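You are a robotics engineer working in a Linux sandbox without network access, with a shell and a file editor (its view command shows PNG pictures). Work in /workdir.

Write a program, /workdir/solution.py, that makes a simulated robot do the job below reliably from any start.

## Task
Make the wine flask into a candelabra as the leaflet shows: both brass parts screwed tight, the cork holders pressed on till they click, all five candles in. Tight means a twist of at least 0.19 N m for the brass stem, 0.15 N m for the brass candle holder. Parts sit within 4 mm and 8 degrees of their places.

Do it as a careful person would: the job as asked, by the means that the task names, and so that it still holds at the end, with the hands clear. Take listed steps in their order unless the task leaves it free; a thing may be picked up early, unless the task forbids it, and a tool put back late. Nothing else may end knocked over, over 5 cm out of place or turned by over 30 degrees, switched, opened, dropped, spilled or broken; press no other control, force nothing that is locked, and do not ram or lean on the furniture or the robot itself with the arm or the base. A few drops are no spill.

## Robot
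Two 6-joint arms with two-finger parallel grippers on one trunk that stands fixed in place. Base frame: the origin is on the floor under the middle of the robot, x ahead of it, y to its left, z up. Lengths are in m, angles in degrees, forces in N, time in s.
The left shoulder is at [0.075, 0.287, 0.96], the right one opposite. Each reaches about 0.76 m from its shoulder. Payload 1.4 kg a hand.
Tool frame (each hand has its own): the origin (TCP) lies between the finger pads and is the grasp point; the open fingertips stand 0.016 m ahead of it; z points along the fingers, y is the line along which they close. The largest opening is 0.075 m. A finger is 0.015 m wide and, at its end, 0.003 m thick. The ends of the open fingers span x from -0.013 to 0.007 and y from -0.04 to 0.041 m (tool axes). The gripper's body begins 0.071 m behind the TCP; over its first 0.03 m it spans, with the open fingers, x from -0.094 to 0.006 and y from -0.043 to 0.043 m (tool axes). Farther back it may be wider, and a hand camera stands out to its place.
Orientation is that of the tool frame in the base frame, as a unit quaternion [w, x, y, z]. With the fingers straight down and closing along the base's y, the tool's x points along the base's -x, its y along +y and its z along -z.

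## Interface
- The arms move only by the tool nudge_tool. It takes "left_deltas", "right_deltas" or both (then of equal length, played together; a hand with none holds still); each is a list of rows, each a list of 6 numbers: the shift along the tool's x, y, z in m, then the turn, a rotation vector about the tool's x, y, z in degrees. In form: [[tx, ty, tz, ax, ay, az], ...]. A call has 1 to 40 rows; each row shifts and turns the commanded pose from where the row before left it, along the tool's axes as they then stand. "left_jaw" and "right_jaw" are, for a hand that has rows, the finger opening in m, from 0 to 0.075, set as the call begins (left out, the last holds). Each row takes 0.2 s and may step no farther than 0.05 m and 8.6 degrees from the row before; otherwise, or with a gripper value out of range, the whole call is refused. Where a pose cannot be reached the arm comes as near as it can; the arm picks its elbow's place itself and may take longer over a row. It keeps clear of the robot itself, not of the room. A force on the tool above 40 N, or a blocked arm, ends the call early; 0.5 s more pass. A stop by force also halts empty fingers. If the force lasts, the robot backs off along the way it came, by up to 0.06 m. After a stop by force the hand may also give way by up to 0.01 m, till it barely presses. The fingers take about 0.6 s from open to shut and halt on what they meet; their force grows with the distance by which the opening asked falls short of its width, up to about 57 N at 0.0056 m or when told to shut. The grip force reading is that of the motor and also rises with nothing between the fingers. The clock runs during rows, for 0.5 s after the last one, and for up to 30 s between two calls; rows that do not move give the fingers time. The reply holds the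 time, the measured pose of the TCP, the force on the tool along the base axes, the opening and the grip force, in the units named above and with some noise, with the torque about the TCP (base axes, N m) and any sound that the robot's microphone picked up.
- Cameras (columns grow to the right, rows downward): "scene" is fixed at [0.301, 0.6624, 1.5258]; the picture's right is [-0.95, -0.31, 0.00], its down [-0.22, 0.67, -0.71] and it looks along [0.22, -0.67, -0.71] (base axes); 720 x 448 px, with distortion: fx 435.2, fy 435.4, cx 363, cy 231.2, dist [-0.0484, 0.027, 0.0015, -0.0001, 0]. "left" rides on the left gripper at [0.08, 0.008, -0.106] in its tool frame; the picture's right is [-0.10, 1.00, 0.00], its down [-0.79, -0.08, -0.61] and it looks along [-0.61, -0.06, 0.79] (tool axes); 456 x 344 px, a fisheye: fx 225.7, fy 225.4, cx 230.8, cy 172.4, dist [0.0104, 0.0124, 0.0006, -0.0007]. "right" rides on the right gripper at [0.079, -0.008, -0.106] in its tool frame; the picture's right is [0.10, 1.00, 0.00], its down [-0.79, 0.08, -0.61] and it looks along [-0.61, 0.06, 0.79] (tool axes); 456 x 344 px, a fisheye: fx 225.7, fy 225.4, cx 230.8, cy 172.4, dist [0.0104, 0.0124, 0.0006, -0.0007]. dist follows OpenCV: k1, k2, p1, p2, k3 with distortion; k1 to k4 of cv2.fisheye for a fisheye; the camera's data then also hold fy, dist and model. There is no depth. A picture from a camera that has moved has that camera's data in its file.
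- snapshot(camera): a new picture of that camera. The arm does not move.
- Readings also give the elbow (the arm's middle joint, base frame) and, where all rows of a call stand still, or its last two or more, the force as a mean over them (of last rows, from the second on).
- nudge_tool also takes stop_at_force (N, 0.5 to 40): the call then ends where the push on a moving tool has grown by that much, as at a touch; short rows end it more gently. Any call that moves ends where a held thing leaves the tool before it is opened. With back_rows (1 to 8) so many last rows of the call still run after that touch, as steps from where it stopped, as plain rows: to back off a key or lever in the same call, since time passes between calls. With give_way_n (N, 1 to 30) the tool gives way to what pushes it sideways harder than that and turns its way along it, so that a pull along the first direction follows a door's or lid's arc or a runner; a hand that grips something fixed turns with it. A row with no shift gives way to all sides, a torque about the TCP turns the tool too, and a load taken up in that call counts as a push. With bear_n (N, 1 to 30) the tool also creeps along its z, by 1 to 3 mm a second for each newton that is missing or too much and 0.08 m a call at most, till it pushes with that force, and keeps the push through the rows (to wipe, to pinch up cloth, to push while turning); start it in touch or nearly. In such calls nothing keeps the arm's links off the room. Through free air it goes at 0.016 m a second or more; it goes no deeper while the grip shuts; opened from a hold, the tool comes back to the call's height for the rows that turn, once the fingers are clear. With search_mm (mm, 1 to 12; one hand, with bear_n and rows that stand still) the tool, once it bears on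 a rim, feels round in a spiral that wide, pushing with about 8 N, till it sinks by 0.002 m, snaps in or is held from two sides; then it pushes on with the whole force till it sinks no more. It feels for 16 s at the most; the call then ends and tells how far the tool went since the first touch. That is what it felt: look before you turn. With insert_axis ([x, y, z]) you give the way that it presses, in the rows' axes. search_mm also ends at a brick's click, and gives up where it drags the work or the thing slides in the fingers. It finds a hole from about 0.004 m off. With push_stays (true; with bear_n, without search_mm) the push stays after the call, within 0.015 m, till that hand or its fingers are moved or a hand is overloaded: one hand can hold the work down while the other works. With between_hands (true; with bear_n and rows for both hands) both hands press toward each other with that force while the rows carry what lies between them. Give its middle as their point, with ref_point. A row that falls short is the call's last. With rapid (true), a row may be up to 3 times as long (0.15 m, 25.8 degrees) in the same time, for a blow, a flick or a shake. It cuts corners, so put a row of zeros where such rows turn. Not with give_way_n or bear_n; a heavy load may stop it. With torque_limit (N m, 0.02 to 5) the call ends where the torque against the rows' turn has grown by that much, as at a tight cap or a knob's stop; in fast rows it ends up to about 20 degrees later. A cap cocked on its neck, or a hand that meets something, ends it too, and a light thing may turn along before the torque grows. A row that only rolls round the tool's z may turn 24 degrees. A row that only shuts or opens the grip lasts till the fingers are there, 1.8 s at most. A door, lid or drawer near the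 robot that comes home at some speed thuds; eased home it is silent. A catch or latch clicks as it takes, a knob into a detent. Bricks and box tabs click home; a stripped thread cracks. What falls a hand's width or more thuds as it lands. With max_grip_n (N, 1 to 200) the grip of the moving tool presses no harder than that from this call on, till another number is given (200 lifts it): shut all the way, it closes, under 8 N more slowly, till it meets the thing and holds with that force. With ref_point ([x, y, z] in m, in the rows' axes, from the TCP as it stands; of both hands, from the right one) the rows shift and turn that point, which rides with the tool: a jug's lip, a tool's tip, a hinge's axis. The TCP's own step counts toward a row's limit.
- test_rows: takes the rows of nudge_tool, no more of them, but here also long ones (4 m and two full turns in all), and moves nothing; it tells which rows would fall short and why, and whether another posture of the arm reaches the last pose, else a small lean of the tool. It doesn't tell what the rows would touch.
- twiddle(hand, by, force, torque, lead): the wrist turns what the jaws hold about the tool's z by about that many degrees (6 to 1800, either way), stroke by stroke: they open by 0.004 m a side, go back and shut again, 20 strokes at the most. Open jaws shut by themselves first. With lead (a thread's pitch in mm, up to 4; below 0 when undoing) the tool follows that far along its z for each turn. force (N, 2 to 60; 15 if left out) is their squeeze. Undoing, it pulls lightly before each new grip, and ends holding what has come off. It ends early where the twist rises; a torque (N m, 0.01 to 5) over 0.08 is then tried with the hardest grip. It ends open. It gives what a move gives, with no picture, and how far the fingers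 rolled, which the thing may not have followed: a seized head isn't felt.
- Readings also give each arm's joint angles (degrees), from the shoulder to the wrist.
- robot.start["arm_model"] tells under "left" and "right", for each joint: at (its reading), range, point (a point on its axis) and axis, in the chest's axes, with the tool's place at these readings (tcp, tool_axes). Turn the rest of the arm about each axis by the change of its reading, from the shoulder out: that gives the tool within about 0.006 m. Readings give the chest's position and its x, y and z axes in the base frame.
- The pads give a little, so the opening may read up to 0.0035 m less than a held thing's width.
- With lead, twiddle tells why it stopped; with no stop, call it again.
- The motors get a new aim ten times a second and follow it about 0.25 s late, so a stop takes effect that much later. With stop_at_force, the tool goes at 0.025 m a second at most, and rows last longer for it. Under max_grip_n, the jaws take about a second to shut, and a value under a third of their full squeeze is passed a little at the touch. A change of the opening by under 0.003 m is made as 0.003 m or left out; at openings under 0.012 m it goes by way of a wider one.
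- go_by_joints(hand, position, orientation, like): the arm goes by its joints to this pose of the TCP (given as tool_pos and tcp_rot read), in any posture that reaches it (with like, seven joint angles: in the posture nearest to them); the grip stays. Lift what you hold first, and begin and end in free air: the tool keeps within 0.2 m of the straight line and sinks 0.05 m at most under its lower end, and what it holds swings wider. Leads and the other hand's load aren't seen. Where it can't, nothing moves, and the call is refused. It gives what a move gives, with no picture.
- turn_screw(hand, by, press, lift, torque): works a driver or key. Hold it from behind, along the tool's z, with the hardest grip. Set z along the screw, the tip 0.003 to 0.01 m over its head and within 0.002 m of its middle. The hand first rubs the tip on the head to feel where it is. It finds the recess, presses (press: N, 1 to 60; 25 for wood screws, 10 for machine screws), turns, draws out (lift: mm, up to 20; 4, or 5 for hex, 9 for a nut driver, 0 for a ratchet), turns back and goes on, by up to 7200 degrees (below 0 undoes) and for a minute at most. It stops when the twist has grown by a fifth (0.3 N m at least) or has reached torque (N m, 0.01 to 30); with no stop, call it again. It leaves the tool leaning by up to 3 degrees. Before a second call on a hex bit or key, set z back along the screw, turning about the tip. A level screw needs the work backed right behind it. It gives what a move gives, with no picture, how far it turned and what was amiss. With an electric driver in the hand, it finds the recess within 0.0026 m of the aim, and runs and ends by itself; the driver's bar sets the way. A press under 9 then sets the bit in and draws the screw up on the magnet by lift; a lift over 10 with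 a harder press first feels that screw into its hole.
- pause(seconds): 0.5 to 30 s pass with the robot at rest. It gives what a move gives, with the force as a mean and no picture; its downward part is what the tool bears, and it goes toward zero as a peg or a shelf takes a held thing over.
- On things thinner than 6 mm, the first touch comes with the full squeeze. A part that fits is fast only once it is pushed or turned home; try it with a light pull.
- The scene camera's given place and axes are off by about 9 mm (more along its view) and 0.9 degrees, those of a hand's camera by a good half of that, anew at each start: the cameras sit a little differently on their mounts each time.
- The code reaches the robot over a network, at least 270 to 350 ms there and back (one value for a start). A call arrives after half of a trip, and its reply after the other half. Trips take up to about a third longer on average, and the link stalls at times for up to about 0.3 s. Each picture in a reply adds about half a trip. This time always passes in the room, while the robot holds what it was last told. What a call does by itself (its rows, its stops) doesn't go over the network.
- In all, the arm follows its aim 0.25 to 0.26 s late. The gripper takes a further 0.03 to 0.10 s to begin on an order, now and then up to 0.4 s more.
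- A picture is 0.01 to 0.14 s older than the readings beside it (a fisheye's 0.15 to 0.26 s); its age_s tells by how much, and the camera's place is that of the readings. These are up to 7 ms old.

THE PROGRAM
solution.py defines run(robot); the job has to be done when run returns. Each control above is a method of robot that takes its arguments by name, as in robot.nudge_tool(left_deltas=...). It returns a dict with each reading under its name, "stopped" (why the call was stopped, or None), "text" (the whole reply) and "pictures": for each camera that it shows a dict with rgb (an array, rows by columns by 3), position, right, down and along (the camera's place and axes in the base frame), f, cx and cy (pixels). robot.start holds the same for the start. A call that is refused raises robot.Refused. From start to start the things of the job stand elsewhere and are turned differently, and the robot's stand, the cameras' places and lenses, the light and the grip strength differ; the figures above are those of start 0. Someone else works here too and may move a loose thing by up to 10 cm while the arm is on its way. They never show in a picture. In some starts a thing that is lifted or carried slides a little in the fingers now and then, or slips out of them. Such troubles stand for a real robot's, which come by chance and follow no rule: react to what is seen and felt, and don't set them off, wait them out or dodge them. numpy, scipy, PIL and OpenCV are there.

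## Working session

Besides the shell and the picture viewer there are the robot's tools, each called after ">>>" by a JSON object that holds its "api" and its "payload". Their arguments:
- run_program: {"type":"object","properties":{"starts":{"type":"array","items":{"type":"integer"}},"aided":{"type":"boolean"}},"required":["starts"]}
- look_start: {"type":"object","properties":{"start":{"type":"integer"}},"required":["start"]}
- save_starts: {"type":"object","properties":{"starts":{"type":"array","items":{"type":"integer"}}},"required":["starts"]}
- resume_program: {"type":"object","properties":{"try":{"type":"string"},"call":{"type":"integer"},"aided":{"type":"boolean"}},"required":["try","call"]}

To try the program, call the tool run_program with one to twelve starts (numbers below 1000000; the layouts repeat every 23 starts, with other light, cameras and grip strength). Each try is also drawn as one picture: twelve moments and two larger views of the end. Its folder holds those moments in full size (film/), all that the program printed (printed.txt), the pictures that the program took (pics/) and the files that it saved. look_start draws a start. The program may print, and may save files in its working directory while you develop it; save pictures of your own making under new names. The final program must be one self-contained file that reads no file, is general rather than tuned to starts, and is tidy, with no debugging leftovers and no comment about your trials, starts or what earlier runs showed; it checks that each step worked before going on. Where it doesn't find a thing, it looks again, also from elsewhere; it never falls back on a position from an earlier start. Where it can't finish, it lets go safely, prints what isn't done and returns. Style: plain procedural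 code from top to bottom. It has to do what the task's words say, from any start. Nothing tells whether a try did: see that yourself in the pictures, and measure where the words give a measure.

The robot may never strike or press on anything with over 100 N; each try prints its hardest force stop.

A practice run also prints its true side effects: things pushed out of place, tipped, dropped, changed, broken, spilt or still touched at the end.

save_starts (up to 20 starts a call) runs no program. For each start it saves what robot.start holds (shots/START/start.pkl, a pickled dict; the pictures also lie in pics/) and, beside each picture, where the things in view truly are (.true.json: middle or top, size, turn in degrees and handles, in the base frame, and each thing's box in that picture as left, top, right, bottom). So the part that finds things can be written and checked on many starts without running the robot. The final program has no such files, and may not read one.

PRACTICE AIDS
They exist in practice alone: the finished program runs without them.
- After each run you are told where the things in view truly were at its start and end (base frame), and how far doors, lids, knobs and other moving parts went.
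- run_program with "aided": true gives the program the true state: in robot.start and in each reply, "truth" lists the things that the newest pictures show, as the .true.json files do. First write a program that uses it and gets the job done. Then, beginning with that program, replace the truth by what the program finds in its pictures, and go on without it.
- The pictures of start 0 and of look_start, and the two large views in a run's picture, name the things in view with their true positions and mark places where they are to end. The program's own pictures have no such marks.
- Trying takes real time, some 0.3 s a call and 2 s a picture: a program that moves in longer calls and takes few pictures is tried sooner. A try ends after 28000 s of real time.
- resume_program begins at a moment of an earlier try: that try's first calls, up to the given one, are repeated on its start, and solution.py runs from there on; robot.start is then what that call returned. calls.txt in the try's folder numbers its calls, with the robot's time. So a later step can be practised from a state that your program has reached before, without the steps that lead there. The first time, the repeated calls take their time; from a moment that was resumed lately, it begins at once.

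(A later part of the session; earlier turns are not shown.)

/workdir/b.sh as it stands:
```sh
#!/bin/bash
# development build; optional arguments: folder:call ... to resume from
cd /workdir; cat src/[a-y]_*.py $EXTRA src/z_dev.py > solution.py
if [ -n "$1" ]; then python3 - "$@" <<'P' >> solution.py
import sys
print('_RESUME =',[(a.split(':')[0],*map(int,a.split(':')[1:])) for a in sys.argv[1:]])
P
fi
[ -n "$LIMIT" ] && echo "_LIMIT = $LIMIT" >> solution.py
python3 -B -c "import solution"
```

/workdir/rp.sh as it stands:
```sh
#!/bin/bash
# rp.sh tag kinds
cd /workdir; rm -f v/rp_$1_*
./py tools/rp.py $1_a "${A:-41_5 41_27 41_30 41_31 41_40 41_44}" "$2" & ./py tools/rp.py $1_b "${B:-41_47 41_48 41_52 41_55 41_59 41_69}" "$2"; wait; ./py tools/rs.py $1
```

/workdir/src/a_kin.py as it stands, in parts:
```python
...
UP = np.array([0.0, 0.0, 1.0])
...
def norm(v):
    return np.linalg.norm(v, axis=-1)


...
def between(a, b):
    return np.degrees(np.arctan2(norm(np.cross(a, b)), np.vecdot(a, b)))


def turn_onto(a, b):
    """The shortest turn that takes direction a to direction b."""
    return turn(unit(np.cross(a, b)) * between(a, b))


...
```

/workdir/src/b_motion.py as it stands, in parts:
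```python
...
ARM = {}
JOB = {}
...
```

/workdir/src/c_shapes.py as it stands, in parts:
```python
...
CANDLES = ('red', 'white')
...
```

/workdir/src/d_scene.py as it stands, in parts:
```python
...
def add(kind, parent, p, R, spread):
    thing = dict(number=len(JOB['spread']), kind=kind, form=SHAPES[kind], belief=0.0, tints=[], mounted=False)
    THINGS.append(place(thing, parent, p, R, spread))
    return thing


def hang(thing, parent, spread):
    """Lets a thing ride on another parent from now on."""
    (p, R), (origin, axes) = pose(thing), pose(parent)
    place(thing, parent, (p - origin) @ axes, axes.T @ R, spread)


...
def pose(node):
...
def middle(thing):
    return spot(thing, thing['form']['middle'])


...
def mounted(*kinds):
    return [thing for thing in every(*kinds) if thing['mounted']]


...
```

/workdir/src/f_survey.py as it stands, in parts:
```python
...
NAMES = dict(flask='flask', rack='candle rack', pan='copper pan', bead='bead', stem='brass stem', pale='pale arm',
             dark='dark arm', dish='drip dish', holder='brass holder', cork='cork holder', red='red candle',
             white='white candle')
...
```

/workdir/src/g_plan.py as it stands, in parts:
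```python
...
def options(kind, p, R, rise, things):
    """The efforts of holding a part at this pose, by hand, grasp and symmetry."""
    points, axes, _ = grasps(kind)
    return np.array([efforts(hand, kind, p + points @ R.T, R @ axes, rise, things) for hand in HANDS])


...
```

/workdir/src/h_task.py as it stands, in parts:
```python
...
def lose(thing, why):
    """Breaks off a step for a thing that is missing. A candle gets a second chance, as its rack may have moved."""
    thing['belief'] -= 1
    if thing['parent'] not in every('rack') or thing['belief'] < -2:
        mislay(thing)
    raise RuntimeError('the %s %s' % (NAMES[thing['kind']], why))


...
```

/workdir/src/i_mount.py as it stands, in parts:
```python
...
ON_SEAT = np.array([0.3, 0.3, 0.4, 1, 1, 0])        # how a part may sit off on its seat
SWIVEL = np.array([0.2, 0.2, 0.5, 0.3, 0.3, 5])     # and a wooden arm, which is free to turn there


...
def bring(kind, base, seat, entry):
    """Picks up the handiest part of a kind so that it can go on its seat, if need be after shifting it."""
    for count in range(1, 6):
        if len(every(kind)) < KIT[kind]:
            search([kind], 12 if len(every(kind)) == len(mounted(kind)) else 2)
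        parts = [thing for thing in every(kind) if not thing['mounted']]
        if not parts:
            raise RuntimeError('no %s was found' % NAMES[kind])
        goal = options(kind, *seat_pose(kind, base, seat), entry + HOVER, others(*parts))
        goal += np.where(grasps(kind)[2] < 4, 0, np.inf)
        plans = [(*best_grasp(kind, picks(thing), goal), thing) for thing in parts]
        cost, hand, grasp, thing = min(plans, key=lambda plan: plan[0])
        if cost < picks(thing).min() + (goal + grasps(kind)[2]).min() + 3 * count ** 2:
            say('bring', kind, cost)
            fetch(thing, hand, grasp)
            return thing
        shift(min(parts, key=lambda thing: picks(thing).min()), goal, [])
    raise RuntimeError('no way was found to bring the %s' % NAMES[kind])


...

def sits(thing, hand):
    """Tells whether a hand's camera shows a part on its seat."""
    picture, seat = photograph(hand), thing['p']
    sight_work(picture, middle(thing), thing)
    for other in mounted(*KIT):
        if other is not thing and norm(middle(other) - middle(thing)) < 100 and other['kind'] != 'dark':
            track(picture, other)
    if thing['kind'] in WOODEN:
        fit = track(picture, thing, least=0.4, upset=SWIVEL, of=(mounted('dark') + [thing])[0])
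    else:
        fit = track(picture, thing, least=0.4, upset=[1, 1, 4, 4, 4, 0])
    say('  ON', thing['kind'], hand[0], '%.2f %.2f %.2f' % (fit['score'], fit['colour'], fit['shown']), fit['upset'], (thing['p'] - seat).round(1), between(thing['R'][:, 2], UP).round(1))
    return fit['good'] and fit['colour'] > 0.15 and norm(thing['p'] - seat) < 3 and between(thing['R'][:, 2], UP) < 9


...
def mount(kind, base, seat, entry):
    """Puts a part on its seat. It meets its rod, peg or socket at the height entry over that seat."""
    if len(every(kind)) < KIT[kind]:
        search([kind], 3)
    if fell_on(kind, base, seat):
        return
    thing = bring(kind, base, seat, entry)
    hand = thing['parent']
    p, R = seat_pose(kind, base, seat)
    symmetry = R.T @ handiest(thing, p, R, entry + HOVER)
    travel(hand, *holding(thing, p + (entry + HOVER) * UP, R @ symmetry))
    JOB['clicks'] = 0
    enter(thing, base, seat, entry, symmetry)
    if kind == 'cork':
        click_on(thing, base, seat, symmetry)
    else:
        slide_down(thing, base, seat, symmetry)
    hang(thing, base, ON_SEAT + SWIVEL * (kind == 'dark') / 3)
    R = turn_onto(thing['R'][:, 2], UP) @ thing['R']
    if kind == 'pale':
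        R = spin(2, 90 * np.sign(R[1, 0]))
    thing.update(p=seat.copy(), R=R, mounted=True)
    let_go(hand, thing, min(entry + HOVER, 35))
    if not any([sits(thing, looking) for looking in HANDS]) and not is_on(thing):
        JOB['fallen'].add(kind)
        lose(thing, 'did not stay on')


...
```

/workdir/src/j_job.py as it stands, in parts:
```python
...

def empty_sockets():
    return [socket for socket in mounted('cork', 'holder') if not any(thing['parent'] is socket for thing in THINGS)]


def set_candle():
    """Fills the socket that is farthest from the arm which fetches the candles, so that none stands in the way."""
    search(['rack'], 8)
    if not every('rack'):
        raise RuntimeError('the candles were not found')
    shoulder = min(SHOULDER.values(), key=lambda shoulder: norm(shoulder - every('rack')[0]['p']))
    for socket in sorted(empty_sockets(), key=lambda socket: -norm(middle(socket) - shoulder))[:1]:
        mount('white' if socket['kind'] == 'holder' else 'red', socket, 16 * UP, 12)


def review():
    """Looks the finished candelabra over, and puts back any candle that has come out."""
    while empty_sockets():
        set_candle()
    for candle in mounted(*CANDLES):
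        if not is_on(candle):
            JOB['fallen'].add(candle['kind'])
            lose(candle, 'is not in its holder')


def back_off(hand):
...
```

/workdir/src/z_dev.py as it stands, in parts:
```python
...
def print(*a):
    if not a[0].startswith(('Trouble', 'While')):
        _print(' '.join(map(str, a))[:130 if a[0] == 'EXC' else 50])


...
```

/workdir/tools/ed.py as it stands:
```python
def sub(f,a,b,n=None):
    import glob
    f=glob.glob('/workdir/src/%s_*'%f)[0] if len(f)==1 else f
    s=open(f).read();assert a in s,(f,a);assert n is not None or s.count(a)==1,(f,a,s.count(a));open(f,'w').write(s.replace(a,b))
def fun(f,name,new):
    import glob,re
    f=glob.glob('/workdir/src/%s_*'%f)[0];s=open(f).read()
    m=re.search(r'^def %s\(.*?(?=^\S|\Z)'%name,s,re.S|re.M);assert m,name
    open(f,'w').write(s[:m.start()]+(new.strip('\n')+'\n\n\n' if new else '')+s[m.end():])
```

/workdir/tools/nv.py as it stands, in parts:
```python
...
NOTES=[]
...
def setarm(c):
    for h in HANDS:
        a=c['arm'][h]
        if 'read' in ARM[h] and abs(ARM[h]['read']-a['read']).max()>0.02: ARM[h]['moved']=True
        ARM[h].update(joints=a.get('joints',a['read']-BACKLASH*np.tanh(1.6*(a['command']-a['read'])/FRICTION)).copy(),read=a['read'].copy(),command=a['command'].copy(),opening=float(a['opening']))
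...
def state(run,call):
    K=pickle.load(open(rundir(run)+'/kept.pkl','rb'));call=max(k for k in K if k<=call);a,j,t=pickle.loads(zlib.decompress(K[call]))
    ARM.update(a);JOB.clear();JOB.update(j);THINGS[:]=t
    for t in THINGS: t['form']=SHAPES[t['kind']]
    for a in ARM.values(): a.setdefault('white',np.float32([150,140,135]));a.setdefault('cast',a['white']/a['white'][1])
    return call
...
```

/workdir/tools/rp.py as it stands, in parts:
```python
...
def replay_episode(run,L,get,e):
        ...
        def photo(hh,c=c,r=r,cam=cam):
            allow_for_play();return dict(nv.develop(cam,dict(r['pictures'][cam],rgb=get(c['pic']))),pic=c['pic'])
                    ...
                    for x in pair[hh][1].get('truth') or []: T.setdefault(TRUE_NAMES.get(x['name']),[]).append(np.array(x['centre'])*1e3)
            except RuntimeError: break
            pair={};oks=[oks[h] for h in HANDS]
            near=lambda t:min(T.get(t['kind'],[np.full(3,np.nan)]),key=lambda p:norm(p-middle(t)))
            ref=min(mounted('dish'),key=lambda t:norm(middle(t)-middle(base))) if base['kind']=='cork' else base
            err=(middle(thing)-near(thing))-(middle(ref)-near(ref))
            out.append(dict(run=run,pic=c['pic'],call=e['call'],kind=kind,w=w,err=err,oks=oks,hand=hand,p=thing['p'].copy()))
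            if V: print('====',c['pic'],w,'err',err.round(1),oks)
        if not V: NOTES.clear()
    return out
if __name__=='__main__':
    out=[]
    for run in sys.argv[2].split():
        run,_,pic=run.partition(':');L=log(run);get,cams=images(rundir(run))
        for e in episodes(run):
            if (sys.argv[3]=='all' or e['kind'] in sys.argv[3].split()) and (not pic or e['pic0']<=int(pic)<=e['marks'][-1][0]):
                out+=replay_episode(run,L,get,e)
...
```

```bash
cd /workdir && cat > /tmp/e.py <<'E'
from ed import *
sub('i',"""SWIVEL = np.array([0.2, 0.2, 0.5, 0.3, 0.3, 5])     # and a wooden arm, which is free to turn there
""","""SWIVEL = np.array([0.2, 0.2, 0.5, 0.3, 0.3, 5])     # a wooden arm is also free to turn there
SLANT = np.array([0.2, 0.2, 0, 2.5, 2.5, 0])        # and a candle to lean
""")
sub('i',"""        goal = options(kind, *seat_pose""","""        parts = [thing for thing in parts if thing['parent'] is base] or parts
        goal = options(kind, *seat_pose""")
sub('i',"ON_SEAT + SWIVEL * (kind == 'dark') / 3)","ON_SEAT + SWIVEL * (kind == 'dark') / 3 + SLANT * (kind in CANDLES))")
sub('i',"between(thing['R'][:, 2], UP) < 9\n","tilt(thing) < 9 + 3 * (thing['kind'] in CANDLES)\n")
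sub('i',"between(thing['R'][:, 2], UP).round(1))","tilt(thing).round(1))")
sub('i',"def sits(thing, hand):","""def tilt(thing):
    return between(pose(thing)[1][:, 2], UP)


def sits(thing, hand):""")
fun('j','empty_sockets','''
def empty_sockets():
    return [socket for socket in mounted('cork', 'holder')
            if not any(candle['parent'] is socket for candle in mounted(*CANDLES))]


def check_upright():
    """A candle that leans in its socket has to be taken out and put in anew."""
    for candle in mounted(*CANDLES):
        if tilt(candle) > 4.5 + 0.4 * JOB['setbacks']:
            JOB['fallen'].add(candle['kind'])
            candle['mounted'] = False
            raise RuntimeError('the %s leans' % NAMES[candle['kind']])
''')
sub('j',"socket, 16 * UP, 12)\n","socket, 16 * UP, 12)\n    check_upright()\n")
sub('j',"            lose(candle, 'is not in its holder')\n","            lose(candle, 'is not in its holder')\n    check_upright()\n")
sub('/workdir/tools/rp.py',"        if not V: NOTES.clear()\n    return out","""        if not V: NOTES.clear()
    if kind in CANDLES and os.environ.get('TILT') and e['marks'][-1][1]=='down' and thing['parent']==hand:
        hang(thing,base,ON_SEAT+SLANT);thing.update(p=seat.copy(),R=turn_onto(thing['R'][:,2],UP)@thing['R'],mounted=True);ARM[hand]['held']=None;res=[]
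        for c,r in [(c,r) for t,c,r in L if t=='snapshot' and last<c['pic']<=last+2]:
            setarm(c);cam=list(r['pictures'])[0];nv.photograph=lambda hh:photo(hh,c,r,cam);res+=[bool(nv.sits(thing,cam)),tilt(thing).round(1)]
            x=min(r['truth'],key=lambda x:norm(np.array(x['centre'])*1e3-middle(thing)));res.append((x['name'][:3],x['tilt']))
        print('TILT',run,last,*res,'base',tilt(base).round(1),flush=True)
    return out""")
E
./py /tmp/e.py && ./b.sh && TILT=1 ./rp.sh tilt "red white" 2>&1 | tail -70
```

```text
Traceback (most recent call last):
  File "/workdir/tools/rp.py", line 67, in <module>
    out+=replay_episode(run,L,get,e)
         ~~~~~~~~~~~~~~^^^^^^^^^^^^^
  File "/workdir/tools/rp.py", line 33, in replay_episode
    pic=photo(cam);nv.track(pic,ARM[hand]['fingers'],least=.45);nv.take_bearings(pic,thing);nv.track(pic,thing,least=.42,upset=8*ON_TABLE)
  File "/workdir/tools/rp.py", line 30, in photo
    allow_for_play();return dict(nv.develop(cam,dict(r['pictures'][cam],rgb=get(c['pic']))),pic=c['pic'])
                                 ~~~~~~~~~~^^^^^^^^^^^^^^^^^^^^^^^^^^^^^^^^^^^^^^^^^^^^^^^^
  File "/workdir/src/e_vision.py", line 28, in develop
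    balance(ARM[hand], smooth, (130, 0.15, 50), (175, 0.35, 300))
    ~~~~~~~^^^^^^^^^^^^^^^^^^^^^^^^^^^^^^^^^^^^^^^^^^^^^^^^^^^^^^
  File "/workdir/src/e_vision.py", line 5, in balance
    table = cv2.inRange(cv2.cvtColor(rgb / arm['cast'], cv2.COLOR_RGB2HSV), *table_colour) > 0
                        ~~~~~~~~~~~~^^^^^^^^^^^^^^^^^^^^^^^^^^^^^^^^^^^^^^
cv2.error: OpenCV(4.12.0) /io/opencv/modules/imgproc/src/color.simd_helpers.hpp:94: error: (-2:Unspecified error) in function 'cv::impl::{anonymous}::CvtHelper<VScn, VDcn, VDepth, sizePolicy>::CvtHelper(cv::InputArray, cv::OutputArray, int) [with VScn = cv::impl::{anonymous}::Set<3, 4>; VDcn = cv::impl::{anonymous}::Set<3>; VDepth = cv::impl::{anonymous}::Set<0, 5>; cv::impl::{anonymous}::SizePolicy sizePolicy = cv::impl::<unnamed>::NONE; cv::InputArray = const cv::_InputArray&; cv::OutputArray = const cv::_OutputArray&]'
> Unsupported depth of input image:
>     'VDepth::contains(depth)'
> where
>     'depth' is 6 (CV_64F)

Traceback (most recent call last):
  File "/workdir/tools/rp.py", line 67, in <module>
    out+=replay_episode(run,L,get,e)
         ~~~~~~~~~~~~~~^^^^^^^^^^^^^
  File "/workdir/tools/rp.py", line 33, in replay_episode
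    pic=photo(cam);nv.track(pic,ARM[hand]['fingers'],least=.45);nv.take_bearings(pic,thing);nv.track(pic,thing,least=.42,upset=8*ON_TABLE)
  File "/workdir/tools/rp.py", line 30, in photo
    allow_for_play();return dict(nv.develop(cam,dict(r['pictures'][cam],rgb=get(c['pic']))),pic=c['pic'])
                                 ~~~~~~~~~~^^^^^^^^^^^^^^^^^^^^^^^^^^^^^^^^^^^^^^^^^^^^^^^^
  File "/workdir/src/e_vision.py", line 28, in develop
    balance(ARM[hand], smooth, (130, 0.15, 50), (175, 0.35, 300))
    ~~~~~~~^^^^^^^^^^^^^^^^^^^^^^^^^^^^^^^^^^^^^^^^^^^^^^^^^^^^^^
  File "/workdir/src/e_vision.py", line 5, in balance
    table = cv2.inRange(cv2.cvtColor(rgb / arm['cast'], cv2.COLOR_RGB2HSV), *table_colour) > 0
                        ~~~~~~~~~~~~^^^^^^^^^^^^^^^^^^^^^^^^^^^^^^^^^^^^^^
cv2.error: OpenCV(4.12.0) /io/opencv/modules/imgproc/src/color.simd_helpers.hpp:94: error: (-2:Unspecified error) in function 'cv::impl::{anonymous}::CvtHelper<VScn, VDcn, VDepth, sizePolicy>::CvtHelper(cv::InputArray, cv::OutputArray, int) [with VScn = cv::impl::{anonymous}::Set<3, 4>; VDcn = cv::impl::{anonymous}::Set<3>; VDepth = cv::impl::{anonymous}::Set<0, 5>; cv::impl::{anonymous}::SizePolicy sizePolicy = cv::impl::<unnamed>::NONE; cv::InputArray = const cv::_InputArray&; cv::OutputArray = const cv::_OutputArray&]'
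> Unsupported depth of input image:
>     'VDepth::contains(depth)'
> where
>     'depth' is 6 (CV_64F)

--- tilt 0
```

```bash
cd /workdir && cat > /tmp/e.py <<'E'
from ed import *
sub('/workdir/tools/nv.py',"a.setdefault('white',np.float32([150,140,135]));","a['white']=np.float32(a.get('white',[150,140,135]));")
E
./py /tmp/e.py && TILT=1 ./rp.sh tilt "red white" 2>&1 | tail -70 | cut -c1-200
```

```text
TILT 41_47 426 True 2.6 ('red', 1) True 0.8 ('red', 1) base 1.3
TILT 41_5 390 True 0.9 ('red', 0) True 0.3 ('red', 0) base 1.6
TILT 41_47 446 True 0.8 ('red', 0) True 1.0 ('red', 0) base 1.3
TILT 41_5 408 True 0.3 ('red', 0) True 0.6 ('red', 0) base 1.4
TILT 41_47 468 True 2.1 ('whi', 0) True 0.0 ('whi', 0) base 0.6
TILT 41_5 440 True 1.6 ('whi', 0) True 0.1 ('whi', 0) base 0.1
TILT 41_47 488 True 2.5 ('red', 2) True 2.0 ('red', 2) base 0.7
TILT 41_5 456 True 1.0 ('red', 1) True 1.0 ('red', 1) base 0.4
TILT 41_47 506 True 1.4 ('red', 1) True 1.5 ('red', 1) base 1.0
TILT 41_52 365 True 1.8 ('red', 1) True 0.7 ('red', 1) base 0.7
TILT 41_5 494 True 1.2 ('red', 1) True 1.0 ('red', 1) base 1.2
TILT 41_52 399 True 1.0 ('red', 1) True 1.0 ('red', 1) base 1.5
TILT 41_30 418 True 2.7 ('red', 2) True 2.2 ('red', 2) base 2.3
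TILT 41_30 438 True 2.7 ('red', 0) True 0.2 ('red', 0) base 0.4
TILT 41_52 433 True 1.8 ('whi', 0) True 1.1 ('whi', 0) base 0.4
TILT 41_30 454 True 0.3 ('whi', 0) True 0.3 ('whi', 0) base 0.6
TILT 41_52 449 True 1.0 ('red', 1) True 1.2 ('red', 1) base 0.7
TILT 41_30 468 True 1.6 ('red', 0) True 0.7 ('red', 0) base 0.9
TILT 41_52 467 True 0.7 ('red', 1) True 0.9 ('red', 1) base 0.9
TILT 41_30 486 False 2.0 ('red', 1) True 0.7 ('red', 1) base 1.3
TILT 41_31 473 False 1.6 ('red', 3) True 2.5 ('red', 3) base 2.8
TILT 41_31 495 True 1.8 ('red', 1) True 0.8 ('red', 1) base 1.7
TILT 41_55 490 True 1.7 ('red', 1) True 0.9 ('red', 1) base 1.5
TILT 41_55 506 True 1.6 ('red', 0) True 0.6 ('red', 0) base 0.5
TILT 41_31 539 True 1.4 ('whi', 0) True 0.9 ('whi', 0) base 0.1
TILT 41_55 524 True 0.8 ('whi', 0) True 0.4 ('whi', 0) base 0.8
TILT 41_31 561 True 2.0 ('red', 3) True 3.0 ('red', 3) base 2.2
TILT 41_31 587 True 1.6 ('red', 2) True 1.1 ('red', 2) base 1.1
TILT 41_40 393 False 0.3 ('red', 2) True 2.0 ('red', 2) base 2.5
TILT 41_55 580 True 2.2 ('red', 1) True 0.6 ('red', 1) base 0.3
TILT 41_40 413 True 1.4 ('red', 2) True 1.5 ('red', 2) base 1.8
TILT 41_55 604 True 1.0 ('red', 1) True 0.2 ('red', 1) base 0.3
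TILT 41_40 439 True 0.7 ('whi', 0) True 0.3 ('whi', 0) base 0.4
TILT 41_40 457 True 2.1 ('red', 2) True 2.4 ('red', 2) base 1.9
TILT 41_59 383 True 1.8 ('red', 2) True 2.1 ('red', 2) base 1.8
TILT 41_40 498 True 5.7 ('red', 8) True 7.1 ('red', 8) base 2.1
TILT 41_59 403 True 1.1 ('red', 0) True 0.3 ('red', 0) base 0.4
TILT 41_44 347 True 2.0 ('red', 2) True 1.8 ('red', 2) base 0.9
TILT 41_44 361 True 2.2 ('red', 2) True 2.5 ('red', 2) base 1.4
TILT 41_44 377 True 0.8 ('whi', 0) True 0.2 ('whi', 0) base 0.6
TILT 41_59 441 False 0.4 ('bra', 0) False 0.4 ('bra', 0) base 0.4
TILT 41_44 399 True 1.3 ('red', 1) True 0.5 ('red', 1) base 1.2
TILT 41_69 388 True 0.8 ('red', 1) True 1.2 ('red', 1) base 1.9
TILT 41_44 425 True 1.8 ('red', 2) True 1.6 ('red', 2) base 0.8
TILT 41_69 426 True 3.2 ('red', 2) True 1.2 ('red', 2) base 3.1
TILT 41_69 446 True 0.8 ('whi', 0) True 0.5 ('whi', 0) base 0.7
TILT 41_69 466 True 1.2 ('red', 1) True 0.2 ('red', 1) base 0.3
TILT 41_69 480 True 1.3 ('red', 2) True 1.5 ('red', 2) base 1.1
--- tilt 456
red    n 353 lat 1.03 z 2.1±0.83 bad  11 seen 1.00 0.99 52:391x3(3) 55:460x3(3) 31:547x1(10) 31:583x2(3) 40:470x2(4)
white  n 103 lat 0.59 z 1.3±0.45 bad   0 seen 1.00 1.00 
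```

```bash
cd /workdir && LIMIT=8000 ./b.sh && tail -1 solution.py && rm -f v/STOP && df -h /workdir | tail -1 && du -sh runs
```

```text
_LIMIT = 8000
/dev/vda        252G  4.9G   77G   6% /
3.1G	runs
```

>>> {"api": "run_program", "payload": {"starts": [110,111,112,113,114,117,118,127,129,130,131,27], "aided": true}}

```text
start 110: the program ran to its end; ended at 4360 s after 1999 calls; force stops 0; side effects: none; picture: runs/044_start110/film.png
truly, at the start (base frame, m): copper drip pan middle [0.65, 0.015, 0.745], turned 1.0 degrees; wooden bead middle [0.447, 0.184, 0.752], turned -23.0 degrees; dark arm middle [0.63, 0.215, 0.753], turned 92.0 degrees; pale arm middle [0.528, 0.209, 0.753], turned -79.0 degrees; tin drip dish middle [0.376, 0.165, 0.744], turned 106.0 degrees; red candle middle [0.561, -0.454, 0.787], turned -126.0 degrees; tin drip dish middle [0.368, 0.328, 0.744], turned 6.0 degrees; red candle middle [0.54, -0.483, 0.787], turned -126.0 degrees; tin drip dish middle [0.443, 0.295, 0.744], turned -2.0 degrees; red candle middle [0.519, -0.512, 0.787], turned -126.0 degrees; tin drip dish middle [0.553, 0.028, 0.744], turned -123.0 degrees; red candle middle [0.498, -0.541, 0.787], turned -126.0 degrees; tin drip dish middle [0.361, 0.259, 0.744], turned -25.0 degrees; white candle middle [0.477, -0.57, 0.787], turned -126.0 degrees; brass stem middle [0.419, 0.059, 0.758], turned -166.0 degrees; brass candle holder middle [0.412, -0.076, 0.754], turned 83.0 degrees
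truly, at the end (base frame, m): copper drip pan middle [0.303, -0.066, 0.951], turned 40.0 degrees; wooden bead middle [0.301, -0.066, 0.982], turned -96.0 degrees; dark arm middle [0.302, -0.066, 0.969], turned 83.0 degrees; pale arm middle [0.302, -0.066, 0.969], turned -7.0 degrees; tin drip dish middle [0.293, -0.151, 0.975], turned 109.0 degrees; red candle middle [0.312, 0.019, 1.03], turned -26.0 degrees; tin drip dish middle [0.386, -0.076, 0.975], turned -66.0 degrees; red candle middle [0.387, -0.077, 1.03], turned -43.0 degrees; tin drip dish middle [0.302, -0.066, 0.999], turned -93.0 degrees; red candle middle [0.219, -0.055, 1.03], turned -14.0 degrees; tin drip dish middle [0.311, 0.018, 0.975], turned -150.0 degrees; red candle middle [0.295, -0.15, 1.03], turned -50.0 degrees; tin drip dish middle [0.218, -0.057, 0.975], turned 18.0 degrees; white candle middle [0.302, -0.066, 1.054], turned -34.0 degrees; brass stem middle [0.302, -0.066, 0.965], turned 82.0 degrees; brass candle holder middle [0.302, -0.066, 1.011], turned 69.0 degrees
The candelabra is complete.
calls 1998 steps left 0

start 111: the program ran to its end; ended at 2833 s after 1460 calls; force stops 0; side effects: none; picture: runs/044_start111/film.png
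truly, at the start (base frame, m): copper drip pan middle [0.3, -0.145, 0.745], turned 47.0 degrees; wooden bead middle [0.276, 0.338, 0.752], turned -172.0 degrees; dark arm middle [0.555, 0.273, 0.753], turned -90.0 degrees; pale arm middle [0.383, 0.163, 0.753], turned -87.0 degrees; tin drip dish middle [0.328, -0.037, 0.744], turned -48.0 degrees; red candle middle [0.641, -0.172, 0.787], turned -99.0 degrees; tin drip dish middle [0.345, 0.336, 0.744], turned -120.0 degrees; red candle middle [0.636, -0.207, 0.787], turned -99.0 degrees; tin drip dish middle [0.324, 0.153, 0.744], turned -158.0 degrees; red candle middle [0.63, -0.243, 0.787], turned -99.0 degrees; tin drip dish middle [0.303, 0.075, 0.744], turned 175.0 degrees; red candle middle [0.625, -0.278, 0.787], turned -99.0 degrees; tin drip dish middle [0.497, 0.125, 0.744], turned -3.0 degrees; white candle middle [0.619, -0.314, 0.787], turned -99.0 degrees; brass stem middle [0.43, -0.17, 0.758], turned 153.0 degrees; cork candle holder middle [0.555, -0.062, 0.754], turned -91.0 degrees
truly, at the end (base frame, m): copper drip pan middle [0.375, -0.021, 0.951], turned 8.0 degrees; wooden bead middle [0.376, -0.022, 0.982], turned 48.0 degrees; dark arm middle [0.375, -0.021, 0.969], turned -106.0 degrees; pale arm middle [0.376, -0.021, 0.969], turned -16.0 degrees; tin drip dish middle [0.376, -0.022, 0.999], turned -80.0 degrees; red candle middle [0.353, -0.103, 1.03], turned -71.0 degrees; tin drip dish middle [0.352, -0.102, 0.975], turned 111.0 degrees; red candle middle [0.294, 0.003, 1.03], turned -46.0 degrees; tin drip dish middle [0.294, 0.002, 0.975], turned -160.0 degrees; red candle middle [0.458, -0.045, 1.03], turned -65.0 degrees; tin drip dish middle [0.457, -0.045, 0.975],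 turned -154.0 degrees; red candle middle [0.399, 0.06, 1.03], turned -33.0 degrees; tin drip dish middle [0.398, 0.06, 0.975], turned -33.0 degrees; white candle middle [0.376, -0.021, 1.054], turned -49.0 degrees; brass stem middle [0.376, -0.021, 0.965], turned -15.0 degrees; brass candle holder middle [0.376, -0.021, 1.011], turned 106.0 degrees
The candelabra is complete.
calls 1460 steps left 0

start 112: the program ran to its end; ended at 2715 s after 1368 calls; force stops 0; side effects: none; picture: runs/044_start112/film.png
truly, at the start (base frame, m): copper drip pan middle [0.537, 0.115, 0.745], turned -91.0 degrees; wooden bead middle [0.472, 0.12, 0.752], turned 52.0 degrees; dark arm middle [0.604, 0.377, 0.753], turned 65.0 degrees; pale arm middle [0.49, 0.294, 0.753], turned 76.0 degrees; tin drip dish middle [0.354, 0.051, 0.744], turned -78.0 degrees; red candle middle [0.491, -0.211, 0.787], turned -121.0 degrees; tin drip dish middle [0.621, 0.062, 0.744], turned -94.0 degrees; red candle middle [0.472, -0.242, 0.787], turned -121.0 degrees; tin drip dish middle [0.352, 0.151, 0.744], turned 176.0 degrees; red candle middle [0.454, -0.273, 0.787], turned -121.0 degrees; tin drip dish middle [0.359, 0.317, 0.744], turned -159.0 degrees; red candle middle [0.435, -0.303, 0.787], turned -121.0 degrees; tin drip dish middle [0.461, 0.473, 0.744], turned -35.0 degrees; white candle middle [0.417, -0.334, 0.787], turned -121.0 degrees; brass stem middle [0.265, 0.011, 0.758], turned -172.0 degrees; brass candle holder middle [0.344, -0.142, 0.754], turned 8.0 degrees
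truly, at the end (base frame, m): copper drip pan middle [0.401, -0.012, 0.951], turned -132.0 degrees; wooden bead middle [0.401, -0.013, 0.982], turned 33.0 degrees; dark arm middle [0.401, -0.012, 0.969], turned -99.0 degrees; pale arm middle [0.401, -0.012, 0.969], turned -9.0 degrees; tin drip dish middle [0.401, -0.013, 0.999], turned -78.0 degrees; red candle middle [0.39, -0.096, 1.03], turned -105.0 degrees; tin drip dish middle [0.485, -0.026, 0.975], turned -98.0 degrees; red candle middle [0.317, 0.001, 1.03], turned -75.0 degrees; tin drip dish middle [0.388, -0.096, 0.975], turned 152.0 degrees; red candle middle [0.485, -0.026, 1.03], turned -94.0 degrees; tin drip dish middle [0.317, 0.001, 0.975], turned 102.0 degrees; red candle middle [0.415, 0.072, 1.03], turned -45.0 degrees; tin drip dish middle [0.414, 0.072, 0.975], turned -121.0 degrees; white candle middle [0.401, -0.013, 1.054], turned -59.0 degrees; brass stem middle [0.401, -0.013, 0.965], turned 174.0 degrees; brass candle holder middle [0.401, -0.013, 1.011], turned -27.0 degrees
The candelabra is complete.
calls 1368 steps left 0

start 113: the program ran to its end; ended at 2886 s after 1489 calls; force stops 0; side effects: none; picture: runs/044_start113/film.png
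truly, at the start (base frame, m): copper drip pan middle [0.666, -0.136, 0.745], turned -97.0 degrees; wooden bead middle [0.462, 0.032, 0.752], turned -147.0 degrees; dark arm middle [0.563, 0.158, 0.753], turned -86.0 degrees; pale arm middle [0.484, 0.373, 0.753], turned -159.0 degrees; tin drip dish middle [0.395, 0.124, 0.744], turned -65.0 degrees; red candle middle [0.558, -0.368, 0.787], turned -71.0 degrees; tin drip dish middle [0.305, 0.071, 0.744], turned -163.0 degrees; red candle middle [0.57, -0.402, 0.787], turned -71.0 degrees; tin drip dish middle [0.303, 0.197, 0.744], turned 156.0 degrees; red candle middle [0.582, -0.436, 0.787], turned -71.0 degrees; tin drip dish middle [0.331, -0.003, 0.744], turned 65.0 degrees; red candle middle [0.594, -0.47, 0.787], turned -71.0 degrees; tin drip dish middle [0.443, 0.256, 0.744], turned 75.0 degrees; white candle middle [0.606, -0.504, 0.787], turned -71.0 degrees; brass stem middle [0.321, 0.351, 0.758], turned -139.0 degrees; brass candle holder middle [0.58, -0.303, 0.754], turned 127.0 degrees
truly, at the end (base frame, m): copper drip pan middle [0.376, 0.001, 0.951], turned -75.0 degrees; wooden bead middle [0.377, 0.001, 0.982], turned -131.0 degrees; dark arm middle [0.376, 0.001, 0.969], turned -112.0 degrees; pale arm middle [0.377, 0.001, 0.969], turned 158.0 degrees; tin drip dish middle [0.344, -0.078, 0.975], turned -116.0 degrees; red candle middle [0.408, 0.08, 1.03], turned -6.0 degrees; tin drip dish middle [0.408, 0.079, 0.975], turned 162.0 degrees; red candle middle [0.455, -0.031, 1.03], turned -10.0 degrees; tin drip dish middle [0.298, 0.033, 0.975], turned 162.0 degrees; red candle middle [0.298, 0.034, 1.03], turned 25.0 degrees; tin drip dish middle [0.377, 0.001, 0.999], turned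 51.0 degrees; red candle middle [0.346, -0.077, 1.03], turned -6.0 degrees; tin drip dish middle [0.455, -0.032, 0.975], turned 39.0 degrees; white candle middle [0.377, 0.001, 1.054], turned -15.0 degrees; brass stem middle [0.377, 0.001, 0.965], turned -147.0 degrees; brass candle holder middle [0.377, 0.001, 1.011], turned 154.0 degrees
The candelabra is complete.
calls 1489 steps left 0

start 114: the program ran to its end; ended at 2961 s after 1491 calls; force stops 0; side effects: none; picture: runs/044_start114/film.png
truly, at the start (base frame, m): copper drip pan middle [0.556, -0.043, 0.745], turned -105.0 degrees; wooden bead middle [0.386, 0.045, 0.752], turned -132.0 degrees; dark arm middle [0.524, 0.264, 0.753], turned 68.0 degrees; pale arm middle [0.438, 0.136, 0.753], turned -95.0 degrees; tin drip dish middle [0.411, 0.369, 0.744], turned -97.0 degrees; red candle middle [0.436, -0.212, 0.787], turned -90.0 degrees; tin drip dish middle [0.227, -0.045, 0.744], turned -147.0 degrees; red candle middle [0.436, -0.248, 0.787], turned -90.0 degrees; tin drip dish middle [0.328, 0.34, 0.744], turned -141.0 degrees; red candle middle [0.436, -0.284, 0.787], turned -90.0 degrees; tin drip dish middle [0.25, 0.107, 0.744], turned 170.0 degrees; red candle middle [0.436, -0.32, 0.787], turned -90.0 degrees; tin drip dish middle [0.237, 0.188, 0.744], turned 79.0 degrees; white candle middle [0.436, -0.356, 0.787], turned -90.0 degrees; brass stem middle [0.333, 0.217, 0.758], turned 170.0 degrees; brass candle holder middle [0.225, -0.206, 0.754], turned 175.0 degrees
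truly, at the end (base frame, m): copper drip pan middle [0.396, 0.016, 0.951], turned -18.0 degrees; wooden bead middle [0.396, 0.016, 0.982], turned -151.0 degrees; dark arm middle [0.396, 0.015, 0.969], turned -105.0 degrees; pale arm middle [0.396, 0.015, 0.969], turned 164.0 degrees; tin drip dish middle [0.396, 0.016, 0.999], turned 178.0 degrees; red candle middle [0.375, -0.066, 1.03], turned -66.0 degrees; tin drip dish middle [0.373, -0.067, 0.975], turned -146.0 degrees; red candle middle [0.314, 0.039, 1.03], turned -20.0 degrees; tin drip dish middle [0.419, 0.097, 0.975], turned 121.0 degrees; red candle middle [0.479, -0.008, 1.03], turned -50.0 degrees; tin drip dish middle [0.478, -0.008, 0.975], turned -89.0 degrees; red candle middle [0.418, 0.098, 1.03], turned -35.0 degrees; tin drip dish middle [0.314, 0.038, 0.975], turned 137.0 degrees; white candle middle [0.396, 0.016, 1.054], turned -25.0 degrees; brass stem middle [0.396, 0.016, 0.965], turned -134.0 degrees; brass candle holder middle [0.396, 0.016, 1.011], turned -80.0 degrees
The candelabra is complete.
calls 1491 steps left 0

start 117: the program ran to its end; ended at 2965 s after 1557 calls; force stops 0; side effects: none; picture: runs/044_start117/film.png
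truly, at the start (base frame, m): copper drip pan middle [0.475, 0.193, 0.745], turned 46.0 degrees; wooden bead middle [0.379, 0.327, 0.752], turned -3.0 degrees; dark arm middle [0.615, 0.25, 0.753], turned 87.0 degrees; pale arm middle [0.55, 0.266, 0.753], turned -93.0 degrees; tin drip dish middle [0.616, -0.011, 0.744], turned -179.0 degrees; red candle middle [0.592, -0.226, 0.787], turned -108.0 degrees; tin drip dish middle [0.384, -0.004, 0.744], turned -141.0 degrees; red candle middle [0.581, -0.26, 0.787], turned -108.0 degrees; tin drip dish middle [0.365, 0.403, 0.744], turned 138.0 degrees; red candle middle [0.569, -0.294, 0.787], turned -108.0 degrees; tin drip dish middle [0.552, 0.409, 0.744], turned 108.0 degrees; red candle middle [0.558, -0.328, 0.787], turned -108.0 degrees; tin drip dish middle [0.483, 0.089, 0.744], turned -40.0 degrees; white candle middle [0.546, -0.362, 0.787], turned -108.0 degrees; brass stem middle [0.455, 0.344, 0.758], turned 83.0 degrees; brass candle holder middle [0.653, -0.136, 0.754], turned -55.0 degrees
truly, at the end (base frame, m): copper drip pan middle [0.376, 0.004, 0.951], turned -10.0 degrees; wooden bead middle [0.377, 0.005, 0.982], turned -104.0 degrees; dark arm middle [0.377, 0.005, 0.969], turned -123.0 degrees; pale arm middle [0.376, 0.005, 0.969], turned 147.0 degrees; tin drip dish middle [0.33, -0.066, 0.975], turned -179.0 degrees; red candle middle [0.331, -0.065, 1.03], turned -71.0 degrees; tin drip dish middle [0.376, 0.005, 0.999], turned -175.0 degrees; red candle middle [0.307, 0.053, 1.03], turned -51.0 degrees; tin drip dish middle [0.423, 0.076, 0.975], turned 65.0 degrees; red candle middle [0.448, -0.042, 1.03], turned -66.0 degrees; tin drip dish middle [0.448, -0.042, 0.975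], turned 43.0 degrees; red candle middle [0.424, 0.076, 1.03], turned -39.0 degrees; tin drip dish middle [0.306, 0.051, 0.975], turned -43.0 degrees; white candle middle [0.377, 0.004, 1.054], turned -45.0 degrees; brass stem middle [0.377, 0.004, 0.965], turned -98.0 degrees; brass candle holder middle [0.377, 0.004, 1.011], turned -70.0 degrees
The candelabra is complete.
calls 1557 steps left 0

start 118: the program ran to its end; ended at 2665 s after 1373 calls; force stops 0; side effects: none; picture: runs/044_start118/film.png
truly, at the start (base frame, m): copper drip pan middle [0.627, 0.11, 0.745], turned -133.0 degrees; wooden bead middle [0.314, 0.143, 0.752], turned 3.0 degrees; dark arm middle [0.429, 0.387, 0.753], turned -7.0 degrees; pale arm middle [0.426, 0.162, 0.753], turned 89.0 degrees; tin drip dish middle [0.358, 0.269, 0.744], turned 82.0 degrees; red candle middle [0.458, -0.242, 0.787], turned -73.0 degrees; tin drip dish middle [0.622, 0.396, 0.744], turned -29.0 degrees; red candle middle [0.469, -0.277, 0.787], turned -73.0 degrees; tin drip dish middle [0.287, 0.247, 0.744], turned 151.0 degrees; red candle middle [0.479, -0.311, 0.787], turned -73.0 degrees; tin drip dish middle [0.242, 0.338, 0.744], turned -126.0 degrees; red candle middle [0.49, -0.345, 0.787], turned -73.0 degrees; tin drip dish middle [0.317, 0.064, 0.744], turned 103.0 degrees; white candle middle [0.5, -0.38, 0.787], turned -73.0 degrees; brass stem middle [0.337, -0.231, 0.758], turned 70.0 degrees; brass candle holder middle [0.315, -0.074, 0.754], turned -104.0 degrees
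truly, at the end (base frame, m): copper drip pan middle [0.414, -0.022, 0.951], turned -167.0 degrees; wooden bead middle [0.413, -0.022, 0.982], turned 19.0 degrees; dark arm middle [0.413, -0.022, 0.969], turned -88.0 degrees; pale arm middle [0.413, -0.023, 0.969], turned -178.0 degrees; tin drip dish middle [0.416, -0.108, 0.975], turned 58.0 degrees; red candle middle [0.41, 0.064, 1.03], turned -30.0 degrees; tin drip dish middle [0.498, -0.02, 0.975], turned -58.0 degrees; red candle middle [0.498, -0.019, 1.03], turned -49.0 degrees; tin drip dish middle [0.41, 0.063, 0.975], turned 175.0 degrees; red candle middle [0.416, -0.107, 1.03], turned -30.0 degrees; tin drip dish middle [0.328, -0.025, 0.975], turned -90.0 degrees; red candle middle [0.33, -0.025, 1.03], turned -10.0 degrees; tin drip dish middle [0.413, -0.023, 0.999], turned 120.0 degrees; white candle middle [0.414, -0.022, 1.054], turned -29.0 degrees; brass stem middle [0.413, -0.022, 0.965], turned 37.0 degrees; brass candle holder middle [0.413, -0.022, 1.011], turned -115.0 degrees
The candelabra is complete.
calls 1373 steps left 0

start 127: the program ran to its end; ended at 4598 s after 2131 calls; force stops 0; side effects: none; picture: runs/044_start127/film.png
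truly, at the start (base frame, m): copper drip pan middle [0.487, 0.065, 0.745], turned -72.0 degrees; wooden bead middle [0.28, 0.0, 0.752], turned 122.0 degrees; dark arm middle [0.553, 0.263, 0.753], turned -101.0 degrees; pale arm middle [0.495, 0.297, 0.753], turned -89.0 degrees; tin drip dish middle [0.435, 0.193, 0.744], turned 6.0 degrees; red candle middle [0.469, -0.314, 0.787], turned -83.0 degrees; tin drip dish middle [0.285, 0.093, 0.744], turned 166.0 degrees; red candle middle [0.474, -0.35, 0.787], turned -83.0 degrees; tin drip dish middle [0.316, 0.349, 0.744], turned -92.0 degrees; red candle middle [0.478, -0.385, 0.787], turned -83.0 degrees; tin drip dish middle [0.631, -0.062, 0.744], turned -46.0 degrees; red candle middle [0.483, -0.421, 0.787], turned -83.0 degrees; tin drip dish middle [0.341, 0.219, 0.744], turned 161.0 degrees; white candle middle [0.488, -0.457, 0.787], turned -83.0 degrees; brass stem middle [0.388, 0.096, 0.758], turned 21.0 degrees; brass candle holder middle [0.392, -0.169, 0.754], turned -14.0 degrees
truly, at the end (base frame, m): copper drip pan middle [0.293, -0.042, 0.951], turned -134.0 degrees; wooden bead middle [0.294, -0.042, 0.982], turned 103.0 degrees; dark arm middle [0.293, -0.042, 0.969], turned 64.0 degrees; pale arm middle [0.293, -0.042, 0.969], turned 154.0 degrees; tin drip dish middle [0.293, -0.043, 0.999], turned -80.0 degrees; red candle middle [0.329, 0.035, 1.03], turned -18.0 degrees; tin drip dish middle [0.369, -0.079, 0.975], turned -171.0 degrees; red candle middle [0.37, -0.079, 1.03], turned -23.0 degrees; tin drip dish middle [0.216, -0.006, 0.975], turned 95.0 degrees; red candle middle [0.217, -0.004, 1.03], turned 29.0 degrees; tin drip dish middle [0.256, -0.119, 0.975], turned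 -26.0 degrees; red candle middle [0.257, -0.118, 1.03], turned -8.0 degrees; tin drip dish middle [0.329, 0.035, 0.975], turned 133.0 degrees; white candle middle [0.294, -0.042, 1.054], turned -21.0 degrees; brass stem middle [0.294, -0.042, 0.965], turned -25.0 degrees; brass candle holder middle [0.294, -0.042, 1.011], turned -44.0 degrees
The candelabra is complete.
calls 2131 steps left 0

start 129: the program ran to its end; ended at 4103 s after 2117 calls; force stops 0; side effects: none; picture: runs/044_start129/film.png
truly, at the start (base frame, m): copper drip pan middle [0.632, -0.083, 0.745], turned -14.0 degrees; wooden bead middle [0.334, -0.199, 0.752], turned 165.0 degrees; dark arm middle [0.582, 0.216, 0.753], turned -96.0 degrees; pale arm middle [0.465, 0.056, 0.753], turned 4.0 degrees; tin drip dish middle [0.503, 0.182, 0.744], turned -164.0 degrees; red candle middle [0.534, -0.256, 0.787], turned -84.0 degrees; tin drip dish middle [0.416, 0.224, 0.744], turned -163.0 degrees; red candle middle [0.538, -0.292, 0.787], turned -84.0 degrees; tin drip dish middle [0.325, -0.028, 0.744], turned -123.0 degrees; red candle middle [0.541, -0.328, 0.787], turned -84.0 degrees; tin drip dish middle [0.426, 0.118, 0.744], turned 155.0 degrees; red candle middle [0.545, -0.363, 0.787], turned -84.0 degrees; tin drip dish middle [0.424, 0.343, 0.744], turned 60.0 degrees; white candle middle [0.549, -0.399, 0.787], turned -84.0 degrees; brass stem middle [0.645, 0.011, 0.758], turned 25.0 degrees; brass candle holder middle [0.688, -0.233, 0.754], turned 51.0 degrees
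truly, at the end (base frame, m): copper drip pan middle [0.411, 0.024, 0.951], turned -14.0 degrees; wooden bead middle [0.411, 0.024, 0.982], turned 134.0 degrees; dark arm middle [0.411, 0.024, 0.969], turned 67.0 degrees; pale arm middle [0.411, 0.024, 0.969], turned -23.0 degrees; tin drip dish middle [0.488, -0.01, 0.975], turned 176.0 degrees; red candle middle [0.445, 0.102, 1.03], turned -34.0 degrees; tin drip dish middle [0.378, -0.054, 0.975], turned 147.0 degrees; red candle middle [0.495, -0.008, 1.03], turned -59.0 degrees; tin drip dish middle [0.411, 0.024, 0.999], turned -121.0 degrees; red candle middle [0.333, 0.058, 1.03], turned -3.0 degrees; tin drip dish middle [0.333, 0.057, 0.975], turned 175.0 degrees; red candle middle [0.542, -0.364, 0.787], turned -82.0 degrees; tin drip dish middle [0.445, 0.102, 0.975], turned 17.0 degrees; white candle middle [0.41, 0.023, 1.054], turned -28.0 degrees; brass stem middle [0.41, 0.023, 0.965], turned -135.0 degrees; brass candle holder middle [0.41, 0.023, 1.011], turned 72.0 degrees
Not done: put a candle in, look the candelabra ove
calls 2117 steps left 3

start 130: the program ran to its end; ended at 2956 s after 1567 calls; force stops 0; side effects: none; picture: runs/044_start130/film.png
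truly, at the start (base frame, m): copper drip pan middle [0.618, -0.311, 0.745], turned 119.0 degrees; wooden bead middle [0.466, 0.036, 0.752], turned -139.0 degrees; dark arm middle [0.398, 0.183, 0.753], turned -98.0 degrees; pale arm middle [0.542, 0.164, 0.753], turned -104.0 degrees; tin drip dish middle [0.328, -0.181, 0.744], turned -2.0 degrees; red candle middle [0.398, -0.376, 0.787], turned -82.0 degrees; tin drip dish middle [0.567, -0.017, 0.744], turned 34.0 degrees; red candle middle [0.403, -0.412, 0.787], turned -82.0 degrees; tin drip dish middle [0.312, 0.278, 0.744], turned -61.0 degrees; red candle middle [0.408, -0.447, 0.787], turned -82.0 degrees; tin drip dish middle [0.494, 0.315, 0.744], turned 122.0 degrees; red candle middle [0.414, -0.483, 0.787], turned -82.0 degrees; tin drip dish middle [0.28, 0.161, 0.744], turned 25.0 degrees; white candle middle [0.419, -0.519, 0.787], turned -82.0 degrees; brass stem middle [0.645, -0.113, 0.758], turned 45.0 degrees; brass candle holder middle [0.32, -0.475, 0.754], turned -56.0 degrees
truly, at the end (base frame, m): copper drip pan middle [0.416, -0.019, 0.951], turned 178.0 degrees; wooden bead middle [0.416, -0.019, 0.982], turned -127.0 degrees; dark arm middle [0.416, -0.019, 0.969], turned -86.0 degrees; pale arm middle [0.417, -0.019, 0.969], turned 5.0 degrees; tin drip dish middle [0.423, -0.104, 0.975], turned -15.0 degrees; red candle middle [0.503, -0.012, 1.03], turned -26.0 degrees; tin drip dish middle [0.501, -0.013, 0.975], turned 44.0 degrees; red candle middle [0.412, 0.066, 1.03], turned 6.0 degrees; tin drip dish middle [0.41, 0.065, 0.975], turned -46.0 degrees; red candle middle [0.423, -0.104, 1.03], turned -2.0 degrees; tin drip dish middle [0.416, -0.018, 0.999], turned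 65.0 degrees; red candle middle [0.332, -0.024, 1.03], turned 15.0 degrees; tin drip dish middle [0.332, -0.026, 0.975], turned 49.0 degrees; white candle middle [0.416, -0.019, 1.054], turned -24.0 degrees; brass stem middle [0.416, -0.019, 0.965], turned 54.0 degrees; brass candle holder middle [0.416, -0.019, 1.011], turned 42.0 degrees
The candelabra is complete.
calls 1567 steps left 0

start 131: the program ran to its end; ended at 2889 s after 1448 calls; force stops 0; side effects: none; picture: runs/044_start131/film.png
truly, at the start (base frame, m): copper drip pan middle [0.341, 0.177, 0.745], turned -166.0 degrees; wooden bead middle [0.363, 0.086, 0.752], turned 124.0 degrees; dark arm middle [0.555, 0.27, 0.753], turned -87.0 degrees; pale arm middle [0.499, 0.301, 0.753], turned 90.0 degrees; tin drip dish middle [0.308, 0.019, 0.744], turned 87.0 degrees; red candle middle [0.426, -0.235, 0.787], turned -86.0 degrees; tin drip dish middle [0.32, 0.32, 0.744], turned 20.0 degrees; red candle middle [0.428, -0.271, 0.787], turned -86.0 degrees; tin drip dish middle [0.496, 0.135, 0.744], turned 137.0 degrees; red candle middle [0.431, -0.307, 0.787], turned -86.0 degrees; tin drip dish middle [0.321, -0.092, 0.744], turned 175.0 degrees; red candle middle [0.434, -0.343, 0.787], turned -86.0 degrees; tin drip dish middle [0.43, 0.273, 0.744], turned -65.0 degrees; white candle middle [0.436, -0.378, 0.787], turned -86.0 degrees; brass stem middle [0.643, -0.158, 0.758], turned -121.0 degrees; brass candle holder middle [0.636, -0.254, 0.754], turned -173.0 degrees
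truly, at the end (base frame, m): copper drip pan middle [0.393, -0.021, 0.951], turned 177.0 degrees; wooden bead middle [0.393, -0.021, 0.982], turned 103.0 degrees; dark arm middle [0.392, -0.022, 0.969], turned -103.0 degrees; pale arm middle [0.392, -0.021, 0.969], turned 167.0 degrees; tin drip dish middle [0.374, -0.104, 0.975], turned 58.0 degrees; red candle middle [0.375, -0.104, 1.03], turned -58.0 degrees; tin drip dish middle [0.31, -0.002, 0.975], turned -84.0 degrees; red candle middle [0.476, -0.041, 1.03], turned -48.0 degrees; tin drip dish middle [0.475, -0.041, 0.975], turned 132.0 degrees; red candle middle [0.411, 0.062, 1.03], turned -38.0 degrees; tin drip dish middle [0.411, 0.062, 0.975], turned -153.0 degrees; red candle middle [0.313, -0.003, 1.03], turned -9.0 degrees; tin drip dish middle [0.392, -0.021, 0.999], turned -122.0 degrees; white candle middle [0.393, -0.021, 1.054], turned -29.0 degrees; brass stem middle [0.393, -0.021, 0.965], turned 69.0 degrees; brass candle holder middle [0.393, -0.021, 1.011], turned -159.0 degrees
The candelabra is complete.
calls 1448 steps left 0

start 27: the program ran to its end; ended at 3004 s after 1552 calls; force stops 0; side effects: none; picture: runs/044_start27/film.png
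truly, at the start (base frame, m): copper drip pan middle [0.243, -0.053, 0.745], turned -60.0 degrees; wooden bead middle [0.516, 0.138, 0.752], turned 57.0 degrees; dark arm middle [0.438, 0.36, 0.753], turned -174.0 degrees; pale arm middle [0.427, 0.177, 0.753], turned -90.0 degrees; tin drip dish middle [0.344, 0.241, 0.744], turned -113.0 degrees; red candle middle [0.564, -0.317, 0.787], turned -109.0 degrees; tin drip dish middle [0.301, 0.066, 0.744], turned 125.0 degrees; red candle middle [0.552, -0.351, 0.787], turned -109.0 degrees; tin drip dish middle [0.281, 0.162, 0.744], turned -100.0 degrees; red candle middle [0.541, -0.385, 0.787], turned -109.0 degrees; tin drip dish middle [0.376, 0.125, 0.744], turned -179.0 degrees; red candle middle [0.529, -0.419, 0.787], turned -109.0 degrees; tin drip dish middle [0.26, 0.342, 0.744], turned -96.0 degrees; white candle middle [0.517, -0.453, 0.787], turned -109.0 degrees; brass stem middle [0.551, -0.201, 0.758], turned 54.0 degrees; brass candle holder middle [0.406, -0.266, 0.754], turned -50.0 degrees
truly, at the end (base frame, m): copper drip pan middle [0.365, -0.026, 0.951], turned 13.0 degrees; wooden bead middle [0.365, -0.026, 0.982], turned 22.0 degrees; dark arm middle [0.365, -0.026, 0.969], turned 88.0 degrees; pale arm middle [0.365, -0.026, 0.969], turned -2.0 degrees; tin drip dish middle [0.45, -0.029, 0.975], turned -111.0 degrees; red candle middle [0.363, -0.111, 1.03], turned -71.0 degrees; tin drip dish middle [0.365, -0.026, 0.999], turned 91.0 degrees; red candle middle [0.369, 0.059, 1.03], turned -39.0 degrees; tin drip dish middle [0.362, -0.11, 0.975], turned -104.0 degrees; red candle middle [0.45, -0.029, 1.03], turned -46.0 degrees; tin drip dish middle [0.368, 0.059, 0.975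], turned 172.0 degrees; red candle middle [0.281, -0.021, 1.03], turned -25.0 degrees; tin drip dish middle [0.281, -0.022, 0.975], turned -34.0 degrees; white candle middle [0.365, -0.026, 1.054], turned -40.0 degrees; brass stem middle [0.365, -0.026, 0.965], turned -89.0 degrees; brass candle holder middle [0.365, -0.026, 1.011], turned -23.0 degrees
The candelabra is complete.
calls 1552 steps left 0
```

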